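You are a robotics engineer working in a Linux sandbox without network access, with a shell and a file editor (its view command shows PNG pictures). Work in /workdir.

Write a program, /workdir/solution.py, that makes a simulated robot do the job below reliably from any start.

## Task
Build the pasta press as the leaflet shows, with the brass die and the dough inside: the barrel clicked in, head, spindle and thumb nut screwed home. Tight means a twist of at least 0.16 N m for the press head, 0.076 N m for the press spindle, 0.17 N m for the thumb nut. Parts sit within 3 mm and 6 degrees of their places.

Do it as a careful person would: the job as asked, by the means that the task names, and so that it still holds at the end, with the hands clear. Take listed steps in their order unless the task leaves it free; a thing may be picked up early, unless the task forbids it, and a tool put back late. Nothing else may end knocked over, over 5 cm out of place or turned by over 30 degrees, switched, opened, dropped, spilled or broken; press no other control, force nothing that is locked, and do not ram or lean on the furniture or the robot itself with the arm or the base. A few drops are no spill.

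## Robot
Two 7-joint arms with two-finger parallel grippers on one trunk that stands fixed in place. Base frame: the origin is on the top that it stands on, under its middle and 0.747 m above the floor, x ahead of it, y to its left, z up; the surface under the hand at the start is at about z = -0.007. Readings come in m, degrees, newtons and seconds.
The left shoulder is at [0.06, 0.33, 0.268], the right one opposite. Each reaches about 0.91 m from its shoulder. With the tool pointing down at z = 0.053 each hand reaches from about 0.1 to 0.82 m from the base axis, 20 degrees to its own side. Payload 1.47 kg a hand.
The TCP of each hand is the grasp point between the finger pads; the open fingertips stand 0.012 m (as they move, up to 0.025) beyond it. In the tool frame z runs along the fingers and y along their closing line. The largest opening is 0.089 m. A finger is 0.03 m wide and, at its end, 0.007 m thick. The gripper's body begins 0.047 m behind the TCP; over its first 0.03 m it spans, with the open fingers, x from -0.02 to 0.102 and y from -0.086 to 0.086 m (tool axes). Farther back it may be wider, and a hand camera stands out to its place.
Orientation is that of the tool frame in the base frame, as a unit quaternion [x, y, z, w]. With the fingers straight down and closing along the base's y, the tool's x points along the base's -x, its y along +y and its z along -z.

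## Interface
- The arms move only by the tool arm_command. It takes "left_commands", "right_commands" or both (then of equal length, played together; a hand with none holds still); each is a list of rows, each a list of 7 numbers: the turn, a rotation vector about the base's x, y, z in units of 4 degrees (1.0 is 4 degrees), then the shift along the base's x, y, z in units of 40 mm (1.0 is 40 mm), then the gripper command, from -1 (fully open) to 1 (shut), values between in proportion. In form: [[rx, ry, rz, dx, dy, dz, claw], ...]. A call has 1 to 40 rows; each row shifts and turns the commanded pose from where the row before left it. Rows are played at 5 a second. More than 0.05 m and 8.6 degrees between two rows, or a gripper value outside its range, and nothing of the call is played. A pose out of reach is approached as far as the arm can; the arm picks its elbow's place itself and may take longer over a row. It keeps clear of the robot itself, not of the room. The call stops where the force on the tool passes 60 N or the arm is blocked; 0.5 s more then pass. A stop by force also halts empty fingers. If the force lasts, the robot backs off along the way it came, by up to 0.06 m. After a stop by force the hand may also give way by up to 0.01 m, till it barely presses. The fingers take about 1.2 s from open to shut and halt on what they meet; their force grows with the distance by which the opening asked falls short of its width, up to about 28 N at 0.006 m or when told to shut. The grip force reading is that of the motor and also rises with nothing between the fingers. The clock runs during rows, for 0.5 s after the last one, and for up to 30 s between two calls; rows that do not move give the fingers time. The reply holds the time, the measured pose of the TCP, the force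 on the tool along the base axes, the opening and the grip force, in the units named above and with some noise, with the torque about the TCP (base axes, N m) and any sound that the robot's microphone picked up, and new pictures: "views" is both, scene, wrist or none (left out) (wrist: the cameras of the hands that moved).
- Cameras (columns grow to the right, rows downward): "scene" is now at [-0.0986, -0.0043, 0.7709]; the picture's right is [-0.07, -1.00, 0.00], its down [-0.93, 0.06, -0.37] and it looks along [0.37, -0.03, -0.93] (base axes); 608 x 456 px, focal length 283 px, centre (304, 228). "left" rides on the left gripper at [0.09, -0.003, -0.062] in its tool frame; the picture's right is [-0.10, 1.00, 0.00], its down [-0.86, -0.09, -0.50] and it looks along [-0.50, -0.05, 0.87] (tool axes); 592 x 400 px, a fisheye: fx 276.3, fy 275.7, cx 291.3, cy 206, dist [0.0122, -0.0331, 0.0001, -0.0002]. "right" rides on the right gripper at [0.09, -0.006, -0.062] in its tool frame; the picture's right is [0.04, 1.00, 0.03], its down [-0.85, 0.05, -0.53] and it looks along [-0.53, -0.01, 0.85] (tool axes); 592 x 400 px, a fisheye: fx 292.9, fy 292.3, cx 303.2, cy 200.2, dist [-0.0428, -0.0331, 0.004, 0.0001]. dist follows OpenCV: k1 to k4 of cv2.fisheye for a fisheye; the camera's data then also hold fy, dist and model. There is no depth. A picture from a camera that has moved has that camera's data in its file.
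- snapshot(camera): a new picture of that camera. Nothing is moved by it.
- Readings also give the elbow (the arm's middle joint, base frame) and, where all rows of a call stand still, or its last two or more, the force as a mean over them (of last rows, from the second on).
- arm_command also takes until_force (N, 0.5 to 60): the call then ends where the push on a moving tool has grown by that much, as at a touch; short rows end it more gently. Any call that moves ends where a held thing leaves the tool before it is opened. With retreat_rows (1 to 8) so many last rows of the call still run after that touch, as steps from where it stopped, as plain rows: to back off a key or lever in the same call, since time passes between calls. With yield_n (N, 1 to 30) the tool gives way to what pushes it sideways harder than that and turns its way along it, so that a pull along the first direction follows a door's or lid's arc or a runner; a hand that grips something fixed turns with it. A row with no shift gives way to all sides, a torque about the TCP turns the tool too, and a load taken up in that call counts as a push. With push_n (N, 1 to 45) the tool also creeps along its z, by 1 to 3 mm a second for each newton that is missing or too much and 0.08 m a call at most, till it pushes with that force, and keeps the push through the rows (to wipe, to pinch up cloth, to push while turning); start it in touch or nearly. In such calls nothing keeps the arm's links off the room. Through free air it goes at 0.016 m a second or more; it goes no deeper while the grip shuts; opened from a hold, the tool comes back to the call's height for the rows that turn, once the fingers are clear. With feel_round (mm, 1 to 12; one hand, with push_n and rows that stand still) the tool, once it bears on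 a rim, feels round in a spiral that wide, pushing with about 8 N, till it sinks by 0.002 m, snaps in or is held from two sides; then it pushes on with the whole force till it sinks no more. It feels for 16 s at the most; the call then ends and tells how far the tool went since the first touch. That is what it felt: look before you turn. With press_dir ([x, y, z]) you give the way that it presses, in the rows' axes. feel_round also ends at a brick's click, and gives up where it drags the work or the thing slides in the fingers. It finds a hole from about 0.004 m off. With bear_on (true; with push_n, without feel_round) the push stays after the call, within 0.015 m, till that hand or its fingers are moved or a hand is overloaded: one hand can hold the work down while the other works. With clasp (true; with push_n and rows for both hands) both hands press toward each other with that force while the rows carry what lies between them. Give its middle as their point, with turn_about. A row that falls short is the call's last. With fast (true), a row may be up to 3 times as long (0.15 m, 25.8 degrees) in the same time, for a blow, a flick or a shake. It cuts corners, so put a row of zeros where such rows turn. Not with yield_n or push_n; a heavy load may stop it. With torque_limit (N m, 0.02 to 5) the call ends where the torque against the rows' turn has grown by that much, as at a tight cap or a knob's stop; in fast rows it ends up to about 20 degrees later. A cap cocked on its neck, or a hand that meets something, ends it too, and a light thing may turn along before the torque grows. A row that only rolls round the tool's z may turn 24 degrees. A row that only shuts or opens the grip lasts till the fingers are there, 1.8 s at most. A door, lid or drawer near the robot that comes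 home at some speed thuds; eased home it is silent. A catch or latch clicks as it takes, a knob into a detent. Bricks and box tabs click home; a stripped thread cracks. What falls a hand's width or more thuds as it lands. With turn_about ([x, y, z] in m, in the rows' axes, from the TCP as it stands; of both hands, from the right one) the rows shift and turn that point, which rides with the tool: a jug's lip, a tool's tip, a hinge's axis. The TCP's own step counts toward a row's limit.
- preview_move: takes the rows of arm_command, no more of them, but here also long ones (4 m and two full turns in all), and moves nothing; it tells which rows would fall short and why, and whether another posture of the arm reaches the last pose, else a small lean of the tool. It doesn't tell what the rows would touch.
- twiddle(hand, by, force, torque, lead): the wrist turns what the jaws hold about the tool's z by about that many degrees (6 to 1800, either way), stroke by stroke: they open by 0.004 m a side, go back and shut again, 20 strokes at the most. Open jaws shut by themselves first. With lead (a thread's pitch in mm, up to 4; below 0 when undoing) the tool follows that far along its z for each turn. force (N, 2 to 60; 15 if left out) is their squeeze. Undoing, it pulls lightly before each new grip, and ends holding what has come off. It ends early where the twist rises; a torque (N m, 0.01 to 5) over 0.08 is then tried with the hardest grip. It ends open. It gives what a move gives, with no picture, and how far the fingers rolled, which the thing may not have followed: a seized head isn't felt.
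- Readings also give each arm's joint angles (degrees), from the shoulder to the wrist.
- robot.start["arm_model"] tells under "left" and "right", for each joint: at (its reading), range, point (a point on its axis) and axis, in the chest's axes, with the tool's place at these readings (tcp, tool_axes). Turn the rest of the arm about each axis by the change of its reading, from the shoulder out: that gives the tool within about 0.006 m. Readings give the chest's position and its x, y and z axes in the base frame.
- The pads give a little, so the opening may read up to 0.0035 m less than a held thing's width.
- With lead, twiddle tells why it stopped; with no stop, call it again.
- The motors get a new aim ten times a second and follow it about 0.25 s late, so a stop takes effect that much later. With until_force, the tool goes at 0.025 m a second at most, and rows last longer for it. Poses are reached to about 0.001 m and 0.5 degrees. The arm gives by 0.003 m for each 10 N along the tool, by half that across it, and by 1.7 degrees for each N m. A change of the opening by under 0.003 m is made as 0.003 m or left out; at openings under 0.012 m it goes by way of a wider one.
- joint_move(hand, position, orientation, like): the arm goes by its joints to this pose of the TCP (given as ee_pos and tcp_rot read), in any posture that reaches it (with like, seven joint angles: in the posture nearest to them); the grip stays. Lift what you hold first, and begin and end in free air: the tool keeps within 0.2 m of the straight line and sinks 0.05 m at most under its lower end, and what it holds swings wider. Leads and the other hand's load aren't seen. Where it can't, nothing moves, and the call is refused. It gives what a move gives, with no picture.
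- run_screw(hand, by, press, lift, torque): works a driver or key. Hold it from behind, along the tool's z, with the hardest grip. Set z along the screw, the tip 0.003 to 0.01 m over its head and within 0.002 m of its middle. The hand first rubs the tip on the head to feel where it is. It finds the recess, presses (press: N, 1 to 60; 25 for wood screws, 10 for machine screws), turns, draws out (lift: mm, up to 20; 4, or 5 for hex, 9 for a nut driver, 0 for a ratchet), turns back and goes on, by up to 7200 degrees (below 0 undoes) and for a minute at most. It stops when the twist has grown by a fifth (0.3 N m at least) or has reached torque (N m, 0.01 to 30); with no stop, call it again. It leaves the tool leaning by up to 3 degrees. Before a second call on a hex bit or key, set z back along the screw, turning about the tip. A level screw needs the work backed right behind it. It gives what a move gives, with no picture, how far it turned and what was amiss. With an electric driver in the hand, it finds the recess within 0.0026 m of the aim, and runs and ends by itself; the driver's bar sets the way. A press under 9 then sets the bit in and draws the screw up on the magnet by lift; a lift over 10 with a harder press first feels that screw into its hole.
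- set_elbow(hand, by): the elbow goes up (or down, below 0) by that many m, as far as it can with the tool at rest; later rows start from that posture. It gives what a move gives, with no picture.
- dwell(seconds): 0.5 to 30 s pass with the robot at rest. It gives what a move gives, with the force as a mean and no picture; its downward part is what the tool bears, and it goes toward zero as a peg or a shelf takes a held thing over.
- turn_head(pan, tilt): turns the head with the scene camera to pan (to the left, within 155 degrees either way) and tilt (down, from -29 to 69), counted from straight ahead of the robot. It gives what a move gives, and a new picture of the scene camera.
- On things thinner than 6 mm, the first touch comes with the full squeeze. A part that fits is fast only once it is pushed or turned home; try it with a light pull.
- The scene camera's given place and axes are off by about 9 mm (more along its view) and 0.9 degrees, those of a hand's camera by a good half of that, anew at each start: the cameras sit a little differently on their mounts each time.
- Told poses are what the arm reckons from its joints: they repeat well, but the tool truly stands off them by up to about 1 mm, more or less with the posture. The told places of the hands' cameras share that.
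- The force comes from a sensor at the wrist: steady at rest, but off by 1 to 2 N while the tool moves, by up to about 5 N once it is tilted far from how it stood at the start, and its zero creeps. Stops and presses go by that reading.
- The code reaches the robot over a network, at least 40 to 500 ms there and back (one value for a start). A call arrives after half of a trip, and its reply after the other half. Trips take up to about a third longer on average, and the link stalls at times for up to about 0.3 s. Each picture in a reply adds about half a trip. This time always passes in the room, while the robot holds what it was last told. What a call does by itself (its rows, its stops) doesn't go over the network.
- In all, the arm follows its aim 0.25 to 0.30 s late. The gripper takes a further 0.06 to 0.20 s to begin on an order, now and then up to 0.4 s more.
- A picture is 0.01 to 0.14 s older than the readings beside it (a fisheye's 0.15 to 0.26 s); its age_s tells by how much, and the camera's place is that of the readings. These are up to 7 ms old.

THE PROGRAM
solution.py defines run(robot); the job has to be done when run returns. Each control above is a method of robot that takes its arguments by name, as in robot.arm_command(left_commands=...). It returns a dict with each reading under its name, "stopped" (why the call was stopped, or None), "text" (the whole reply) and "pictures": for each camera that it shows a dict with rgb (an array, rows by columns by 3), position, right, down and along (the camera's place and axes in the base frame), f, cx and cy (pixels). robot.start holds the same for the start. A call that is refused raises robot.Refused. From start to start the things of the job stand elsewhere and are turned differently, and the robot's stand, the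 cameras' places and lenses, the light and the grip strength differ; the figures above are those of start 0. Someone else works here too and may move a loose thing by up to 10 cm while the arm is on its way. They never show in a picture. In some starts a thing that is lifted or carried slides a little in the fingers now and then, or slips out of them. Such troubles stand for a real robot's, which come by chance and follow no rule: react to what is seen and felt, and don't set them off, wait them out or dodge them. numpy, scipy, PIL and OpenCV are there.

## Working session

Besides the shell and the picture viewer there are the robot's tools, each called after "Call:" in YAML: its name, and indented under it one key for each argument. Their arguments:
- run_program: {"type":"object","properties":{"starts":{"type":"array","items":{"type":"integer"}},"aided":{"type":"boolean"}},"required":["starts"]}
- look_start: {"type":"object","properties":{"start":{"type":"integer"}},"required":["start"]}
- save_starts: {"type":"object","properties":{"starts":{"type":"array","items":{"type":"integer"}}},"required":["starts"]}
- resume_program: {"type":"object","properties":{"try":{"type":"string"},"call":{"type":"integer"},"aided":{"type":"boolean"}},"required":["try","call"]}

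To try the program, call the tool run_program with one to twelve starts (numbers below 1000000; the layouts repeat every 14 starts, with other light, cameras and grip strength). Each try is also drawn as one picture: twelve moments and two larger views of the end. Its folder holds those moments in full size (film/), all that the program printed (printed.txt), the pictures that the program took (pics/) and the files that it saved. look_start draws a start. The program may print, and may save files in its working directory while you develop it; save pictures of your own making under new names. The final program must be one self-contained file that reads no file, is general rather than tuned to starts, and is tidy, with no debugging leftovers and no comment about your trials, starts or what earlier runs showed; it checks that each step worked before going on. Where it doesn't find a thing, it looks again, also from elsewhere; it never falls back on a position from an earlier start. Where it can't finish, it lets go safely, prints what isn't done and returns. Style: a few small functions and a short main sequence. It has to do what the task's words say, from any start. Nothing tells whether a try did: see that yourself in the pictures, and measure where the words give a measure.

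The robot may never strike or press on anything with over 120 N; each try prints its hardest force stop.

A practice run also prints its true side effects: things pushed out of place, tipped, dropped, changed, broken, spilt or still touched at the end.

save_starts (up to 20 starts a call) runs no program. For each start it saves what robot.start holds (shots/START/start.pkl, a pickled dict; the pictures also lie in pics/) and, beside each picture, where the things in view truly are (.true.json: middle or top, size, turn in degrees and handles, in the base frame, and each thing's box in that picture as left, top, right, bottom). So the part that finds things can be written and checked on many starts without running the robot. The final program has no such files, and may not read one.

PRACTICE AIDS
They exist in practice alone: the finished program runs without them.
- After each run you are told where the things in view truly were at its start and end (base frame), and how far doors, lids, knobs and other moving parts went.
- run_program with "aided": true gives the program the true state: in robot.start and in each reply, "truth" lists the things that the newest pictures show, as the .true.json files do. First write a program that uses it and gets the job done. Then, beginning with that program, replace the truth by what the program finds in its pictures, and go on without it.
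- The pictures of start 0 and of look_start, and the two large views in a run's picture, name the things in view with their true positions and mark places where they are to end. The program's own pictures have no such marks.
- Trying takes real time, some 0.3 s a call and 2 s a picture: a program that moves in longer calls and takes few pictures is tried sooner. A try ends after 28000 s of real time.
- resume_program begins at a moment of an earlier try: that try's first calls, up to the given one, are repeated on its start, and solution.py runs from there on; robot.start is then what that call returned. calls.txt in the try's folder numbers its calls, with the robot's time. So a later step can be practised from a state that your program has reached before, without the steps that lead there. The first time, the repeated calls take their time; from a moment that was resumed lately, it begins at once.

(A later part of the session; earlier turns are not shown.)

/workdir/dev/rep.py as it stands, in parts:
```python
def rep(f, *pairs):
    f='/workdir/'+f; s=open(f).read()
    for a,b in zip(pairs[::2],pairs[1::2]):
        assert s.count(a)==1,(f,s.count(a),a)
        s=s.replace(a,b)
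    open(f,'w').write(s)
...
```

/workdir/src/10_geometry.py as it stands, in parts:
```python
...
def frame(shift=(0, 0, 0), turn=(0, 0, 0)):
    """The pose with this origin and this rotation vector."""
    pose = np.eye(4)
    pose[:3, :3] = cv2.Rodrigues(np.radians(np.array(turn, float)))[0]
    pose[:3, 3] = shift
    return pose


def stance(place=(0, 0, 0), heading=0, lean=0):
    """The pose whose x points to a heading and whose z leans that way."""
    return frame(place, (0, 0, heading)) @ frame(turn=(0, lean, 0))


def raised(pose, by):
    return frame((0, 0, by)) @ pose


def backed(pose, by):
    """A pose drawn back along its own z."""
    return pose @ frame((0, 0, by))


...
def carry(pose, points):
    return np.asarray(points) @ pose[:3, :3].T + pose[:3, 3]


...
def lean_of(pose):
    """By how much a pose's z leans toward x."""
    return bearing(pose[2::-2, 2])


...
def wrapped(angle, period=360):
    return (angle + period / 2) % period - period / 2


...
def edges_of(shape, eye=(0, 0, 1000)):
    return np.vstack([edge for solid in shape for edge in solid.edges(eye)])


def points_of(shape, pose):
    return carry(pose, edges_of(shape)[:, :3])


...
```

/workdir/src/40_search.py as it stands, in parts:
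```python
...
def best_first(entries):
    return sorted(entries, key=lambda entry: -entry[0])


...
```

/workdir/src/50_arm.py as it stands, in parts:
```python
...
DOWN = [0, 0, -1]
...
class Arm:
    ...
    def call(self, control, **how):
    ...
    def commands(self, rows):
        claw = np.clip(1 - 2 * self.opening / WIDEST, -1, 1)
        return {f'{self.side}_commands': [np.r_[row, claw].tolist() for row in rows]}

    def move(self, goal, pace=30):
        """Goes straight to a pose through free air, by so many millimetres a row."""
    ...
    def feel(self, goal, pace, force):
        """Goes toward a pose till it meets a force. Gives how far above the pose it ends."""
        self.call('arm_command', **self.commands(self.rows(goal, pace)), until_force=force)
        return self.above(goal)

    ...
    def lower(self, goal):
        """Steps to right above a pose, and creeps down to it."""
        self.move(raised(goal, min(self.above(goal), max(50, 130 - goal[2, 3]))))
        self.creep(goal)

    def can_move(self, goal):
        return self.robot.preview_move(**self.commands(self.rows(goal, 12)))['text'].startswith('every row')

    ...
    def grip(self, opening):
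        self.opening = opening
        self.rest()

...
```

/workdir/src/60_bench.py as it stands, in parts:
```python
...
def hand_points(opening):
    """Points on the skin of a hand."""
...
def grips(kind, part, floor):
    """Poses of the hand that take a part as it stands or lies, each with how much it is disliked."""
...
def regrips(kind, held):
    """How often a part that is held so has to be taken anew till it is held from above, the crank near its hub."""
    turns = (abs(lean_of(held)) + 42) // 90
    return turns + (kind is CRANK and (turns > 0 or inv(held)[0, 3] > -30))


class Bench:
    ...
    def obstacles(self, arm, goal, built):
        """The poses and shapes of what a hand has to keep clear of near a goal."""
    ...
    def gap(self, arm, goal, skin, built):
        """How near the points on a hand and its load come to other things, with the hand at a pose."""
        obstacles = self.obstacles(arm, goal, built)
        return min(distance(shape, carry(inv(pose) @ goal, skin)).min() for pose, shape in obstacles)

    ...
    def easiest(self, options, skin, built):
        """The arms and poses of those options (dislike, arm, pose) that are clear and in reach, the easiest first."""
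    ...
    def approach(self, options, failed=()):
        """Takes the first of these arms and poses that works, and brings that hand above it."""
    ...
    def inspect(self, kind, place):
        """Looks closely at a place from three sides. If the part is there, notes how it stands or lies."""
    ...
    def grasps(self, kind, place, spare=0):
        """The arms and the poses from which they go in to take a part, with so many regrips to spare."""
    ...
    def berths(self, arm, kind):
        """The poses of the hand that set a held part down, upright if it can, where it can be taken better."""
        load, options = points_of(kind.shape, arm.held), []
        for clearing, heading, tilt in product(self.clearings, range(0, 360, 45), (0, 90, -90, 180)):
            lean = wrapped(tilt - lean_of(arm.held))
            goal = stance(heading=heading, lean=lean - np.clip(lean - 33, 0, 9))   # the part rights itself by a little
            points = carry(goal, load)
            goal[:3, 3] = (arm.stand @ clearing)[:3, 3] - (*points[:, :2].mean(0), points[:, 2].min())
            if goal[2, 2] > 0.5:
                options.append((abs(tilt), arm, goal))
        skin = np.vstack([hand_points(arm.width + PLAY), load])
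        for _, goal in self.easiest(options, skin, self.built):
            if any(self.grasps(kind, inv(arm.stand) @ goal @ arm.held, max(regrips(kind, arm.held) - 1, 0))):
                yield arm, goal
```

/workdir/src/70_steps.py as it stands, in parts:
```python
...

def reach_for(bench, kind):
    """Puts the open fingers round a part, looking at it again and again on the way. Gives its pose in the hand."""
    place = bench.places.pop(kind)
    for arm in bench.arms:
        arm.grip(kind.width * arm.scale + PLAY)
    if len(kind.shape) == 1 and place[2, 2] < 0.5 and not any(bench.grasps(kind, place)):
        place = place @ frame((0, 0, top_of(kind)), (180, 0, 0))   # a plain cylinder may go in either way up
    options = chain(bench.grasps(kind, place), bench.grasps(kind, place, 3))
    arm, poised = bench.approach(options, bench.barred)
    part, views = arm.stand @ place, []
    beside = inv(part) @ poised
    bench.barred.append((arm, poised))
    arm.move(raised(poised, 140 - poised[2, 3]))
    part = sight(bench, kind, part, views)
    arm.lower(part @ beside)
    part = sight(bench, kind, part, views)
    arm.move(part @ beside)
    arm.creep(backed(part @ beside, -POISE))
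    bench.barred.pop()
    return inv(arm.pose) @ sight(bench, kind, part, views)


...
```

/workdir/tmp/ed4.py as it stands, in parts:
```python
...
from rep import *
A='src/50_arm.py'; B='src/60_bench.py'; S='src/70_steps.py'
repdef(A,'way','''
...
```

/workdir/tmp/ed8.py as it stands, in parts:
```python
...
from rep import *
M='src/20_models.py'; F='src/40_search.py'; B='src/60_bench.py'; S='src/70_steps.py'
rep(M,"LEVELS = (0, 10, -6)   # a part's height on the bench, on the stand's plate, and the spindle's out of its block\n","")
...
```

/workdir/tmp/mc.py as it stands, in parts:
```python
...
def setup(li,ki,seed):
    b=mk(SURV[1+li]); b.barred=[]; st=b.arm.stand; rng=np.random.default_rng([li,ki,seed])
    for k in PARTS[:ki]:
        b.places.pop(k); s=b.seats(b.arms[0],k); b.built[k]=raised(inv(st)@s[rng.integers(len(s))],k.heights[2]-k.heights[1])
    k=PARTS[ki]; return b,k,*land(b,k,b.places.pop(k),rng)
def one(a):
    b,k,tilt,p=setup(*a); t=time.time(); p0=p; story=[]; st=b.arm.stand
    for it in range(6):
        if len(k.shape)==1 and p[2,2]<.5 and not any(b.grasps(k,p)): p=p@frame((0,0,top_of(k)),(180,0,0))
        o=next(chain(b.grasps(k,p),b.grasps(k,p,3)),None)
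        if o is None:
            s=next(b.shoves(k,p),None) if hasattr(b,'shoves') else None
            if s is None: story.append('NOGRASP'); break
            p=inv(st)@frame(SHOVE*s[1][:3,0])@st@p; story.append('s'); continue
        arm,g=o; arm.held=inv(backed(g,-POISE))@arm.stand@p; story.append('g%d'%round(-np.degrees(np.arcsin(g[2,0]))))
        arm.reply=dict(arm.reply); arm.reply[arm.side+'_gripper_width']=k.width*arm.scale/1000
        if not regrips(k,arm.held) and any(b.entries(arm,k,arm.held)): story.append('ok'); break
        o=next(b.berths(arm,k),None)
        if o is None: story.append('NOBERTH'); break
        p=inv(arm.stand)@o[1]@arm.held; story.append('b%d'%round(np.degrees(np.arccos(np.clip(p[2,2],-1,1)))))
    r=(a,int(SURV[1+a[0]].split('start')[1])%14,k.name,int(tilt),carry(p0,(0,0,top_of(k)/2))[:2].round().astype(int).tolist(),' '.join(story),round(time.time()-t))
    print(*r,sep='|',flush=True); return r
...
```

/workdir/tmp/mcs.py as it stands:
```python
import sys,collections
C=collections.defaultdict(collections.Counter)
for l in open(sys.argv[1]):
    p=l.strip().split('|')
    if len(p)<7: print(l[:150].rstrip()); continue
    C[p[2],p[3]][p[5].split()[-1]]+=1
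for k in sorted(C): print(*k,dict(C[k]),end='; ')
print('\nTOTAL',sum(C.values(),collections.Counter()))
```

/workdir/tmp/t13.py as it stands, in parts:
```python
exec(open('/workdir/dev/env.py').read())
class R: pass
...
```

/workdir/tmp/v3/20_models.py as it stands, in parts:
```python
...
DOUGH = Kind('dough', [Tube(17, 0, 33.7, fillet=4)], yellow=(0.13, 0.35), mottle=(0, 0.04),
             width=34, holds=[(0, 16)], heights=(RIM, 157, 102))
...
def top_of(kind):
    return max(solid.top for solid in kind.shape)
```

```bash
cd /workdir && cat src/30_vision.py src/40_search.py
```

```text
# ---------------------------------------------------------------- seeing

HERE = np.zeros((1, 3))   # no shift


class View:
    """A picture, its lens, and the edges in it."""

    def __init__(self, picture, mount=np.eye(4)):
        self.lens = picture
        told = np.eye(4)
        told[:3, :3] = np.transpose([picture[axis] for axis in ('right', 'down', 'along')])
        self.pose = frame(1000 * np.array(picture['position']), turn_of(told)) @ mount
        self.rgb = cv2.GaussianBlur(np.float32(picture['rgb']), None, 0.9)
        dy, dx = np.gradient(self.rgb, axis=(0, 1))
        energy = (dx * dx + dy * dy).sum(2)
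        self.grain = np.sqrt(np.percentile(energy[self.rgb.max(2) > 25], 40)) + 0.3
        doubled = np.dstack([(dx * dx - dy * dy).sum(2), 2 * (dx * dy).sum(2)])
        self.grains = doubled / np.float32(energy + (2.5 * self.grain) ** 2)[..., None]

    def project(self, points):
        """Pixels (column + row * 1j) of points in the camera's own frame."""
        lens, side = self.lens, points[..., 0] + 1j * points[..., 1]
        angle = np.arctan2(abs(side), points[..., 2]).clip(0, 1.4)
        if 'dist' in lens:
            radius = angle * np.polyval([*lens['dist'][::-1], 1], angle ** 2)
        else:
            radius = np.tan(angle)
        side = side * radius / (abs(side) + 1e-9)
        return (lens['f'] * side.real + lens['cx'] - 0.5
                + 1j * (lens.get('fy', lens['f']) * side.imag + lens['cy'] - 0.5))

    def trace(self, local, shape, cover=()):
        """Visible edge points of a shape at a pose in the camera's frame, their pixels and normals."""
        points, along = outline(shape, inv(local)[:3, 3], cover)
        pixels = self.project(carry(local, points))
        normals = 1j * (self.project(carry(local, points + along)) - pixels)
        return points, pixels, normals / (abs(normals) + 1e-9)


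def sample(image, pixels):
    pixels = np.atleast_2d(pixels)
    return cv2.remap(image, np.float32(pixels.real), np.float32(pixels.imag), cv2.INTER_LINEAR)


def sized(scale):
    return np.diag([scale, scale, scale, 1])


def agreement(view, pixels, normals):
    """For each row of pixels: how well the picture's edges there lie across the normals."""
    grains = sample(view.grains, pixels).view(np.complex64)[..., 0]
    return (grains @ normals ** -2).real / len(normals)


def nearest_edges(view, pixels, normals, reach):
    """Where the picture has an edge near each pixel of an outline, and how far to trust it."""
    if reach > 4:
        shifts = lattice(reach, 1.5) @ (1, 1j, 0)
        pixels = pixels + shifts[agreement(view, pixels + shifts[:, None], normals).argmax()]
        reach = 3 + reach // 5
    steps = np.arange(-reach - 1, reach + 1.1, 0.5)
    colours = sample(view.rgb, pixels[:, None] + normals[:, None] * steps)
    slope = norm(colours[:, 2:] - colours[:, :-2], axis=2)
    before, here, after, steps = slope[:, :-2], slope[:, 1:-1], slope[:, 2:], steps[2:-2]
    merit = ((here >= before) & (here > after)) * here ** 2 / (here ** 2 + (5 * view.grain) ** 2)
    best = np.arange(len(pixels)), (merit * np.exp(-(steps / reach) ** 2)).argmax(1)
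    bend = np.minimum(before[best] - 2 * here[best] + after[best], -1e-6)
    offset = steps[best[1]] + (0.25 * (before[best] - after[best]) / bend).clip(-0.5, 0.5)
    return pixels + normals * offset, merit[best]


def fit(shape, pose, views, slack, reach=4, cover=()):
    """Draws a shape's outline onto the edges in the views.

    slack tells how far each number may change: the shape's shift and its turn about its origin,
    then perhaps its size and the shift and the turn of the camera on its mount.
    Gives the pose, the camera's correction and the share of the outline that lies on edges.
    """
    slack = np.r_[slack, np.zeros(13 - len(slack))]
    free = np.flatnonzero(slack)

    def unpack(numbers):
        x = np.zeros(13)
        x[free] = numbers * slack[free]
        moved = frame(pose[:3, 3] + x[:3], x[3:6]) @ frame(-pose[:3, 3]) @ pose
        return moved @ sized(1 + x[6]), frame(x[7:10], x[10:])

    def misses(numbers):
        placed, mount = unpack(numbers)
        return np.concatenate([
            ((view.project(carry(inv(view.pose @ mount) @ placed, points)) - found) / normals).real
            for view, points, normals, found, _ in matches])

    numbers = np.zeros(len(free))
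    for span in np.geomspace(reach, 1, 8):
        placed, mount = unpack(numbers)
        matches = []
        for view in views:
            local = inv(view.pose @ mount) @ placed
            points, pixels, normals = view.trace(local, shape, cover)
            width = max(2, round(span * view.lens['f'] / norm(local[:3, 3])))
            matches.append((view, points, normals, *nearest_edges(view, pixels, normals, width)))
        trust = np.concatenate([match[-1] for match in matches])
        miss, slopes = misses(numbers), slopes_of(misses, numbers)
        step = 0 * numbers
        for _ in range(5):
            weights = trust / (1 + (4 * (miss + slopes @ step) / width) ** 2)
            step = -np.linalg.solve(slopes.T * weights @ slopes + np.eye(len(free)),
                                    slopes.T @ (weights * miss) + numbers)
        numbers = numbers + step
    return *unpack(numbers), np.mean(np.sqrt(trust) / (1 + (2 * misses(numbers) / width) ** 4))


def outside(value, limits):
    return abs(value - value.clip(*limits))


def contour(shape, pose, shifts, view):
    """How well a view shows the outline of a shape at each shift from the pose."""
    local = inv(view.pose) @ pose
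    points, _, normals = view.trace(local, shape)
    moves = (shifts @ view.pose[:3, :3])[:, None]
    return agreement(view, view.project(np.float32(carry(local, points) + moves)), normals)


def likeness(kind, shape, pose, shifts, views):
    """How well the views show this shape, in the kind's colour, at each shift from the pose."""
    face = shape[0]
    spiral = np.exp(2.4j * np.arange(24)) * np.linspace(face.bore, face.radius, 40)[8:32]
    spots = np.c_[spiral.real, spiral.imag, np.full(24, face.top)]
    total, weight = np.zeros(len(shifts)), 1000 ** -2
    for view in views:
        local = inv(view.pose) @ pose
        moves = (shifts @ view.pose[:3, :3])[:, None]
        r, g, b = sample(view.rgb, view.project(carry(local, spots) + moves)).T + 10
        near = (r + g + b > 70).mean(0) / norm(local[:3, 3]) ** 2
        if near.any():
            off = (outside((r - g) / (r + g), kind.red) + outside((g - b) / (g + b), kind.yellow)
                   + 3 * abs(pose[2, 2]) * outside(g.std(0) / g.mean(0), kind.mottle))
            total += near * contour(shape, pose, shifts, view) * np.exp(-(off / 0.1) ** 2).mean(0)
            weight += near
    return total / weight


def ranked(kind, shape, poses, shifts, views):
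    """Each pose at its best shift, with its score; the best come first."""
    scores = [likeness(kind, shape, pose, shifts, views) for pose in poses]
    return best_first((score.max(), frame(shifts[score.argmax()]) @ pose) for score, pose in zip(scores, poses))


def best_first(entries):
    return sorted(entries, key=lambda entry: -entry[0])


def rests(kind, tilt):
    """The poses of a part that lies at a tilt, with its middle over the origin."""
    middle = top_of(kind) / 2
    pose = stance(lean=tilt) @ frame((0, 0, -middle))
    if tilt % 180:
        height = -points_of(kind.shape, pose @ stance(heading=90))[:, 2].min()
        return [stance((0, 0, height), heading) @ pose for heading in range(0, 360, 10)]
    return [raised(pose, middle)]


def search(kind, views, centre, reach, tilt=0):
    """The likeliest poses of a thing round a centre: first by its round core, then by all of it."""
    core = [solid for solid in kind.shape if isinstance(solid, Tube) and not solid.x]
    tiles = [frame(shift) @ centre @ rest for shift, rest in product(lattice(reach, 60), rests(kind, tilt))]
    found = []
    for _, pose in ranked(kind, core, tiles, lattice(30, 3), views)[:4]:
        turns = [pose @ stance(heading=turn) for turn in range(0, kind.period or 1, 6)]
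        found += ranked(kind, kind.shape if tilt else [*kind.shape, *kind.base], turns, lattice(7, 2), views)[:1]
    return best_first(found)


def identify(kind, views, centre):
    """How a part stands or lies near a centre, on the bench or on the stand's plate, and how well that fits."""
    found = []
    for tilt in kind.tilts:
        lying = bool(tilt % 180)
        levels = (0, -6) if kind.base and not tilt else (0, 10)
        turns = range(0, kind.period or 1, 18 if lying else 6)
        poses = [frame(shift + (0, 0, level)) @ centre @ rest @ stance(heading=turn)
                 for shift, level, rest, turn in product(lattice(16, 16), levels, rests(kind, tilt), turns)]
        for _, pose in ranked(kind, kind.shape, poses, lattice(8, 2), views)[:8]:
            pose, _, quality = fit(kind.shape, pose, views, (3, 3, 0.1, 5 * lying, 5 * lying, 5), 3)
            found.append(((2 * quality + likeness(kind, kind.shape, pose, HERE, views)[0]) / 3, pose))
    return best_first(found)[0]


def changes(views, former, stand):
    """The places on the bench where the views differ most from those that were taken from there before."""
    grid, change = lattice(450, 5), np.zeros((180, 180))
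    for pair in product(views, former):
        if alike(pair[0].pose, pair[1].pose, 10, 5):
            now, then = (sample(view.rgb, view.project(carry(inv(view.pose) @ raised(stand, 12), grid))) for view in pair)
            change = np.maximum(change, norm(np.log((now + 30) / (then + 30)), axis=2).reshape(change.shape))
    change = cv2.GaussianBlur(change.clip(0.15, 0.5), None, 2.5).ravel()
    for _ in range(50):
        place = grid[change.argmax()]
        change[norm(grid - place, axis=1) < 45] = 0
        yield stand @ frame(place)
```

```bash
cd /workdir && cat > tmp/ed1.py <<'EOF'
import sys; sys.path.insert(0,'/workdir/dev')
from rep import *
rep('src/60_bench.py',
'''        for clearing, heading, tilt in product(self.clearings, range(0, 360, 45), (0, 90, -90, 180)):
            lean = wrapped(tilt - lean_of(arm.held))
            goal = stance(heading=heading, lean=lean - np.clip(lean - 33, 0, 9))   # the part rights itself by a little
''','''        for clearing, heading, tilt, short in product(self.clearings, range(0, 360, 45), (0, 90, -90, 180), (0, 9)):
            goal = stance(heading=heading, lean=tilt - short - lean_of(arm.held))   # it rights itself by a little
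''',
'options.append((abs(tilt), arm, goal))','options.append((abs(tilt) + 4 * short, arm, goal))',
'''max(regrips(kind, arm.held) - 1, 0))):
                yield arm, goal
''','''max(regrips(kind, arm.held) - 1, 0))):
                yield arm, goal

    def ways_out(self, kind, place):
        """The shifts that slide a part past the other things to where it can be taken, the roomiest first."""
        arm, ways = self.arm, []
        part, body = arm.stand @ place, edges_of(kind.shape)[:, :3]
        for length, heading in product((40, 70), range(0, 360, 30)):
            steps = [frame(stance(heading=heading)[:3, 0] * step) for step in range(10, length + 1, 10)]
            gaps = [self.gap(arm, step @ part, body, self.built) for step in steps]
            if min(gaps) > 0:
                ways.append((gaps[-1] - length, steps[-1]))
        return (shift for _, shift in best_first(ways) if any(self.grasps(kind, inv(arm.stand) @ shift @ part, 3)))

    def perches(self, kind, place, shift, skin):
        """The arms and poses that have the fingertips on top of a part, and room to go on by a shift."""
        top = points_of(kind.shape, self.arm.stand @ place)[:, 2].max()
        options = [(dislike, arm, goal) for arm in self.arms for dislike, goal in grips(kind, arm.stand @ place, top)]
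        return ((arm, goal) for arm, goal in self.easiest(options, skin, self.built)
                if any(self.easiest([(0, arm, shift @ goal)], skin, self.built)))
''')
rep('src/70_steps.py',
'''def reach_for(bench, kind):''','''def draw_out(bench, kind, place):
    """Slides a part that is hemmed in to where it can be taken, with the fingertips on its top or astride it."""
    opening = kind.width / 2 if abs(place[2, 2]) < 0.5 else 0
    for shift in bench.ways_out(kind, place):
        with suppress(Trouble):
            arm, goal = bench.approach(bench.perches(kind, place, shift, hand_points(opening)))
            arm.grip(opening)
            arm.lower(raised(goal, 6))
            arm.feel(raised(goal, -15), 2, 2)
            arm.rub(shift @ arm.pose, 3 if kind is DOUGH else 7)
            arm.move(backed(arm.pose, 45), 15)
            bench.inspect(kind, inv(arm.stand) @ shift @ arm.stand @ place)
            return


def reach_for(bench, kind):''',
'''    options = chain(bench.grasps(kind, place), bench.grasps(kind, place, 3))
    arm, poised = bench.approach(options, bench.barred)
''','''    try:
        arm, poised = bench.approach(chain(bench.grasps(kind, place), bench.grasps(kind, place, 3)), bench.barred)
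    except Trouble:
        draw_out(bench, kind, place)
        raise
''')
rep('src/50_arm.py','''    def can_move(self, goal):''','''    def rub(self, goal, force):
        """Goes sideways to a pose while bearing down with a force."""
        rows = [np.zeros(6)] * 3 + self.rows(goal, 3)
        self.call('arm_command', **self.commands(rows), push_n=force, press_dir=DOWN)

    def can_move(self, goal):''')
rep('tmp/mc.py','''            s=next(b.shoves(k,p),None) if hasattr(b,'shoves') else None
            if s is None: story.append('NOGRASP'); break
            p=inv(st)@frame(SHOVE*s[1][:3,0])@st@p; story.append('s'); continue
''','''            sk=hand_points(k.width/2*(abs(p[2,2])<.5)); n=0
            for s in b.ways_out(k,p):
                n+=1; o=next(b.perches(k,p,s,sk),None)
                if o: break
            if o is None: story.append('NOPERCH' if n else 'NOWAY'); break
            p=inv(st)@s@st@p; story.append('s%d/%d'%(norm(s[:3,3]),round(-np.degrees(np.arcsin(o[1][2,0]))))); continue
''')
EOF
python tmp/ed1.py; ls tmp/mc*.txt; grep -v ' ok|' tmp/mc1.txt | cut -c1-70; J=$(grep -v ' ok|' tmp/mc1.txt | cut -d'|' -f1 | tr '\n' ','); (time OMP_NUM_THREADS=1 timeout 560 python tmp/mc.py "[$J]" > tmp/mc2.txt) 2>&1 | grep real; python tmp/mcs.py tmp/mc2.txt
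```

```text
tmp/mc1.txt
(0, 0, 0)|6|barrel|90|[4, 159]|NOGRASP|0
(0, 1, 0)|6|brass die|90|[-78, 104]|NOGRASP|0
(0, 4, 0)|6|head|90|[-15, -109]|NOGRASP|0
(1, 0, 0)|9|barrel|90|[-62, 17]|NOGRASP|0
(0, 6, 0)|6|crank|90|[-62, -211]|g-48 NOBERTH|19
(1, 6, 0)|9|crank|90|[-95, -205]|g24 b90 g-48 NOBERTH|16
(2, 5, 0)|2|spindle|84|[70, -205]|NOGRASP|0
(2, 6, 0)|2|crank|90|[-146, -166]|g-32 b90 g-48 NOBERTH|16
(3, 0, 0)|3|barrel|90|[55, 83]|NOGRASP|0
(3, 5, 0)|3|spindle|84|[26, -119]|NOGRASP|0
(3, 6, 0)|3|crank|90|[-42, -225]|NOGRASP|0
(4, 0, 0)|4|barrel|90|[-110, 6]|NOGRASP|0
(4, 5, 0)|4|spindle|84|[8, -86]|NOGRASP|0
(4, 7, 0)|4|thumb nut|0|[-62, 29]|NOGRASP|3
(5, 7, 0)|7|thumb nut|90|[-19, -86]|NOGRASP|0
(6, 2, 0)|11|dough|90|[-100, 60]|NOGRASP|0
(6, 6, 0)|11|crank|90|[-148, -160]|g-48 NOBERTH|9
(8, 5, 0)|13|spindle|84|[-5, -123]|NOGRASP|0
(7, 6, 0)|12|crank|90|[-70, -109]|g8 b90 g-48 NOBERTH|28
(9, 5, 0)|0|spindle|84|[105, -176]|NOGRASP|0
(10, 0, 0)|8|barrel|90|[27, 94]|NOGRASP|0
(10, 5, 0)|8|spindle|84|[92, -66]|NOGRASP|0
(10, 4, 0)|8|head|0|[-20, -67]|NOGRASP|7
(10, 7, 0)|8|thumb nut|90|[71, -87]|NOGRASP|0
(10, 6, 0)|8|crank|90|[-153, -104]|g-48 NOBERTH|15
(11, 5, 0)|1|spindle|84|[42, -86]|NOGRASP|0
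(12, 5, 0)|5|spindle|84|[64, -123]|NOGRASP|0
(12, 6, 0)|5|crank|90|[-120, -47]|g8 b90 g-48 NOBERTH|29
(13, 6, 0)|10|crank|90|[-164, -124]|g-24 b90 g-48 NOBERTH|37
(1, 5, 1)|9|spindle|84|[25, -85]|NOGRASP|0
(1, 6, 1)|9|crank|90|[25, -187]|NOGRASP|0
(2, 0, 1)|2|barrel|90|[42, 126]|NOGRASP|0
(2, 2, 1)|2|dough|90|[7, 83]|NOGRASP|0
(3, 5, 1)|3|spindle|84|[9, -139]|NOGRASP|0
(4, 5, 1)|4|spindle|84|[70, -98]|NOGRASP|0
(4, 7, 1)|4|thumb nut|0|[-102, -37]|NOGRASP|6
(5, 2, 1)|7|dough|90|[24, 190]|NOGRASP|0
(5, 3, 1)|7|piston|90|[-30, 81]|NOGRASP|0
(4, 6, 1)|4|crank|90|[-56, -84]|g0 b90 g-48 NOBERTH|20
(8, 1, 1)|13|brass die|90|[59, 160]|NOGRASP|0
(8, 6, 1)|13|crank|90|[-118, -145]|g-48 NOBERTH|24
(10, 1, 1)|8|brass die|90|[-170, 163]|NOGRASP|0
(9, 6, 1)|0|crank|90|[-206, -135]|g-8 b90 g-48 NOBERTH|18
(11, 0, 1)|1|barrel|90|[-23, 125]|NOGRASP|0
(11, 2, 1)|1|dough|90|[9, 125]|NOGRASP|0
(11, 3, 1)|1|piston|90|[-62, 12]|NOGRASP|0
(11, 5, 1)|1|spindle|84|[-51, -92]|NOGRASP|0
(12, 4, 1)|5|head|90|[-67, -38]|NOGRASP|0
(12, 7, 1)|5|thumb nut|90|[63, -211]|NOGRASP|0
(13, 2, 1)|10|dough|90|[-46, 175]|NOGRASP|0
(13, 3, 1)|10|piston|90|[-65, 134]|NOGRASP|0
(13, 5, 1)|10|spindle|84|[13, -93]|NOGRASP|0
(12, 6, 1)|5|crank|90|[-114, -51]|g0 b90 g-48 NOBERTH|27
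(13, 6, 1)|10|crank|90|[-136, -201]|g-32 b90 g-48 NOBERTH|36
real	2m55.004s
barrel 90 {'ok': 4, 'NOWAY': 2, 'NOPERCH': 1}; brass die 90 {'NOPERCH': 2, 'ok': 1}; crank 90 {'ok': 15}; dough 90 {'ok': 5}; head 0 {'ok': 1}; head 90 {'ok': 2}; piston 90 {'ok': 3}; spindle 84 {'ok': 7, 'NOWAY': 5, 'NOPERCH': 1}; thumb nut 0 {'ok': 2}; thumb nut 90 {'ok': 2, 'NOPERCH': 1}; 
TOTAL Counter({'ok': 42, 'NOWAY': 7, 'NOPERCH': 5})
```

```bash
cd /workdir && grep -v crank tmp/mc2.txt | cut -c1-80; cat tmp/t13.py | head -40
```

```text
(0, 1, 0)|6|brass die|90|[-78, 104]|NOPERCH|3
(0, 0, 0)|6|barrel|90|[4, 159]|s40/8 g-8 b90 g-48 ok|4
(1, 0, 0)|9|barrel|90|[-62, 17]|NOWAY|1
(0, 4, 0)|6|head|90|[-15, -109]|s40/8 g8 b90 g-48 ok|6
(2, 5, 0)|2|spindle|84|[70, -205]|s40/-8 g-8 b90 g-48 ok|4
(3, 0, 0)|3|barrel|90|[55, 83]|s40/0 g0 b90 g-48 ok|3
(3, 5, 0)|3|spindle|84|[26, -119]|s40/8 g8 b90 g-48 ok|12
(4, 0, 0)|4|barrel|90|[-110, 6]|NOPERCH|3
(4, 5, 0)|4|spindle|84|[8, -86]|s40/16 g-40 ok|1
(5, 7, 0)|7|thumb nut|90|[-19, -86]|s40/0 g0 b90 g-48 ok|8
(4, 7, 0)|4|thumb nut|0|[-62, 29]|s40/24 g8 ok|10
(6, 2, 0)|11|dough|90|[-100, 60]|s40/0 g0 b90 g-48 ok|5
(8, 5, 0)|13|spindle|84|[-5, -123]|s40/0 g0 b90 g-48 ok|6
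(9, 5, 0)|0|spindle|84|[105, -176]|NOWAY|0
(10, 5, 0)|8|spindle|84|[92, -66]|NOWAY|0
(10, 0, 0)|8|barrel|90|[27, 94]|s40/0 g0 b90 g-48 ok|3
(10, 7, 0)|8|thumb nut|90|[71, -87]|s40/0 g0 b90 g-48 ok|11
(11, 5, 0)|1|spindle|84|[42, -86]|NOWAY|0
(12, 5, 0)|5|spindle|84|[64, -123]|NOPERCH|1
(10, 4, 0)|8|head|0|[-20, -67]|s40/-40 g-8 ok|29
(1, 5, 1)|9|spindle|84|[25, -85]|NOWAY|1
(2, 0, 1)|2|barrel|90|[42, 126]|s40/0 g0 b90 g-48 ok|3
(2, 2, 1)|2|dough|90|[7, 83]|s40/24 g0 b90 g-48 ok|5
(3, 5, 1)|3|spindle|84|[9, -139]|s40/-16 g16 b90 g-48 ok|7
(4, 5, 1)|4|spindle|84|[70, -98]|s40/0 g0 b90 g-48 ok|5
(5, 2, 1)|7|dough|90|[24, 190]|s40/0 g0 b90 g-48 ok|5
(5, 3, 1)|7|piston|90|[-30, 81]|s40/8 g0 b90 g-48 ok|4
(4, 7, 1)|4|thumb nut|0|[-102, -37]|s40/-48 g0 ok|17
(8, 1, 1)|13|brass die|90|[59, 160]|s40/-8 g-8 b90 g-48 ok|6
(10, 1, 1)|8|brass die|90|[-170, 163]|NOPERCH|10
(11, 0, 1)|1|barrel|90|[-23, 125]|NOWAY|0
(11, 2, 1)|1|dough|90|[9, 125]|s40/0 g-48 ok|2
(11, 3, 1)|1|piston|90|[-62, 12]|s40/16 g-48 ok|2
(11, 5, 1)|1|spindle|84|[-51, -92]|s40/16 g-40 ok|2
(12, 7, 1)|5|thumb nut|90|[63, -211]|NOPERCH|7
(12, 4, 1)|5|head|90|[-67, -38]|s40/32 g-24 b90 g-48 ok|9
(13, 3, 1)|10|piston|90|[-65, 134]|s40/0 g-48 ok|3
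(13, 5, 1)|10|spindle|84|[13, -93]|NOWAY|0
(13, 2, 1)|10|dough|90|[-46, 175]|s40/0 g0 b90 g-48 ok|8
exec(open('/workdir/dev/env.py').read())
class R: pass
def mk(d):
    L,T=load(d); C=pickle.load(open('/workdir/tmp/cals.pkl','rb'))[d]
    r=R(); r.start=L[0]; b=Bench.__new__(Bench); b.arms=[Arm(r,h,C[h][0]) for h in C]; st=b.arms[0].stand; b.arm=b.arms[0]
    b.places={k:inv(st)@true_pose(k,T,st) for k in PARTS+[SPARE]}; b.built={}; b.bases={SPINDLE:b.places[SPINDLE]}
    b.clearings=[(a + c) / 2 for a, c in combinations(b.places.values(), 2)] + [*b.places.values()]
    return b
def desc(arm,g): return '%s%3d %4d %3d e%2d'%(arm.side[0],arm.span(g),wrapped(bearing(g[:,0])-arm.outward(g)),round(-np.degrees(np.arcsin(g[2,0]))),abs(arm.solve(g)[2]))
def one(d):
    b=mk(d); row=[]; t=time.time(); st=b.arm.stand
    for k in PARTS:
        pl=b.places.pop(k); o=next(b.grasps(k,pl,True),None)
        if o is None: row.append('      NONE       ')
        else:
            arm,g=o
            row.append(desc(*o)+(' x%d'%(inv(arm.stand@pl)@g)[0,3] if k is CRANK else ''))
        b.built[k]=raised(inv(st)@b.seats(b.arms[0],k)[-1],k.heights[2]-k.heights[1])
    return '%2d '%(int(d.split('start')[1])%14)+'|'.join(row)+' %ds'%(time.time()-t)
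if __name__=='__main__':
    for t in pmap(one,SURV[1:]): print(t)
```

```bash
cd /workdir && cat > tmp/mcv.py <<'EOF'
exec(open('/workdir/tmp/mc.py').read().split("if __name__")[0])
ims=[]
for a in eval(sys.argv[1]):
    b,k,tilt,p=setup(*a); im=np.full((400,400,3),255,np.uint8); st=b.arm.stand
    c=carry(p,(0,0,top_of(k)/2))
    def put(P,col):
        for q in P: cv2.circle(im,(int(200-(q[1]-c[1])),int(200-(q[0]-c[0]))),1,col,-1)
    for pose,shape in b.obstacles(b.arm,st@p,b.built): put(points_of(shape,inv(st)@pose),(0,0,0))
    put(points_of(k.shape,p),(0,0,255)); cv2.putText(im,str(a),(2,14),0,.5,(255,0,0)); im[:,0]=0; im[0]=0; ims.append(im)
while len(ims)%4: ims.append(ims[0]*0)
cv2.imwrite('/workdir/tmp/v.png',np.vstack([np.hstack(ims[i:i+4]) for i in range(0,len(ims),4)]))
EOF
J=$(grep -v ' ok|' tmp/mc2.txt | cut -d'|' -f1 | tr '\n' ','); python tmp/mcv.py "[$J]"
```

```text
(no output)
```

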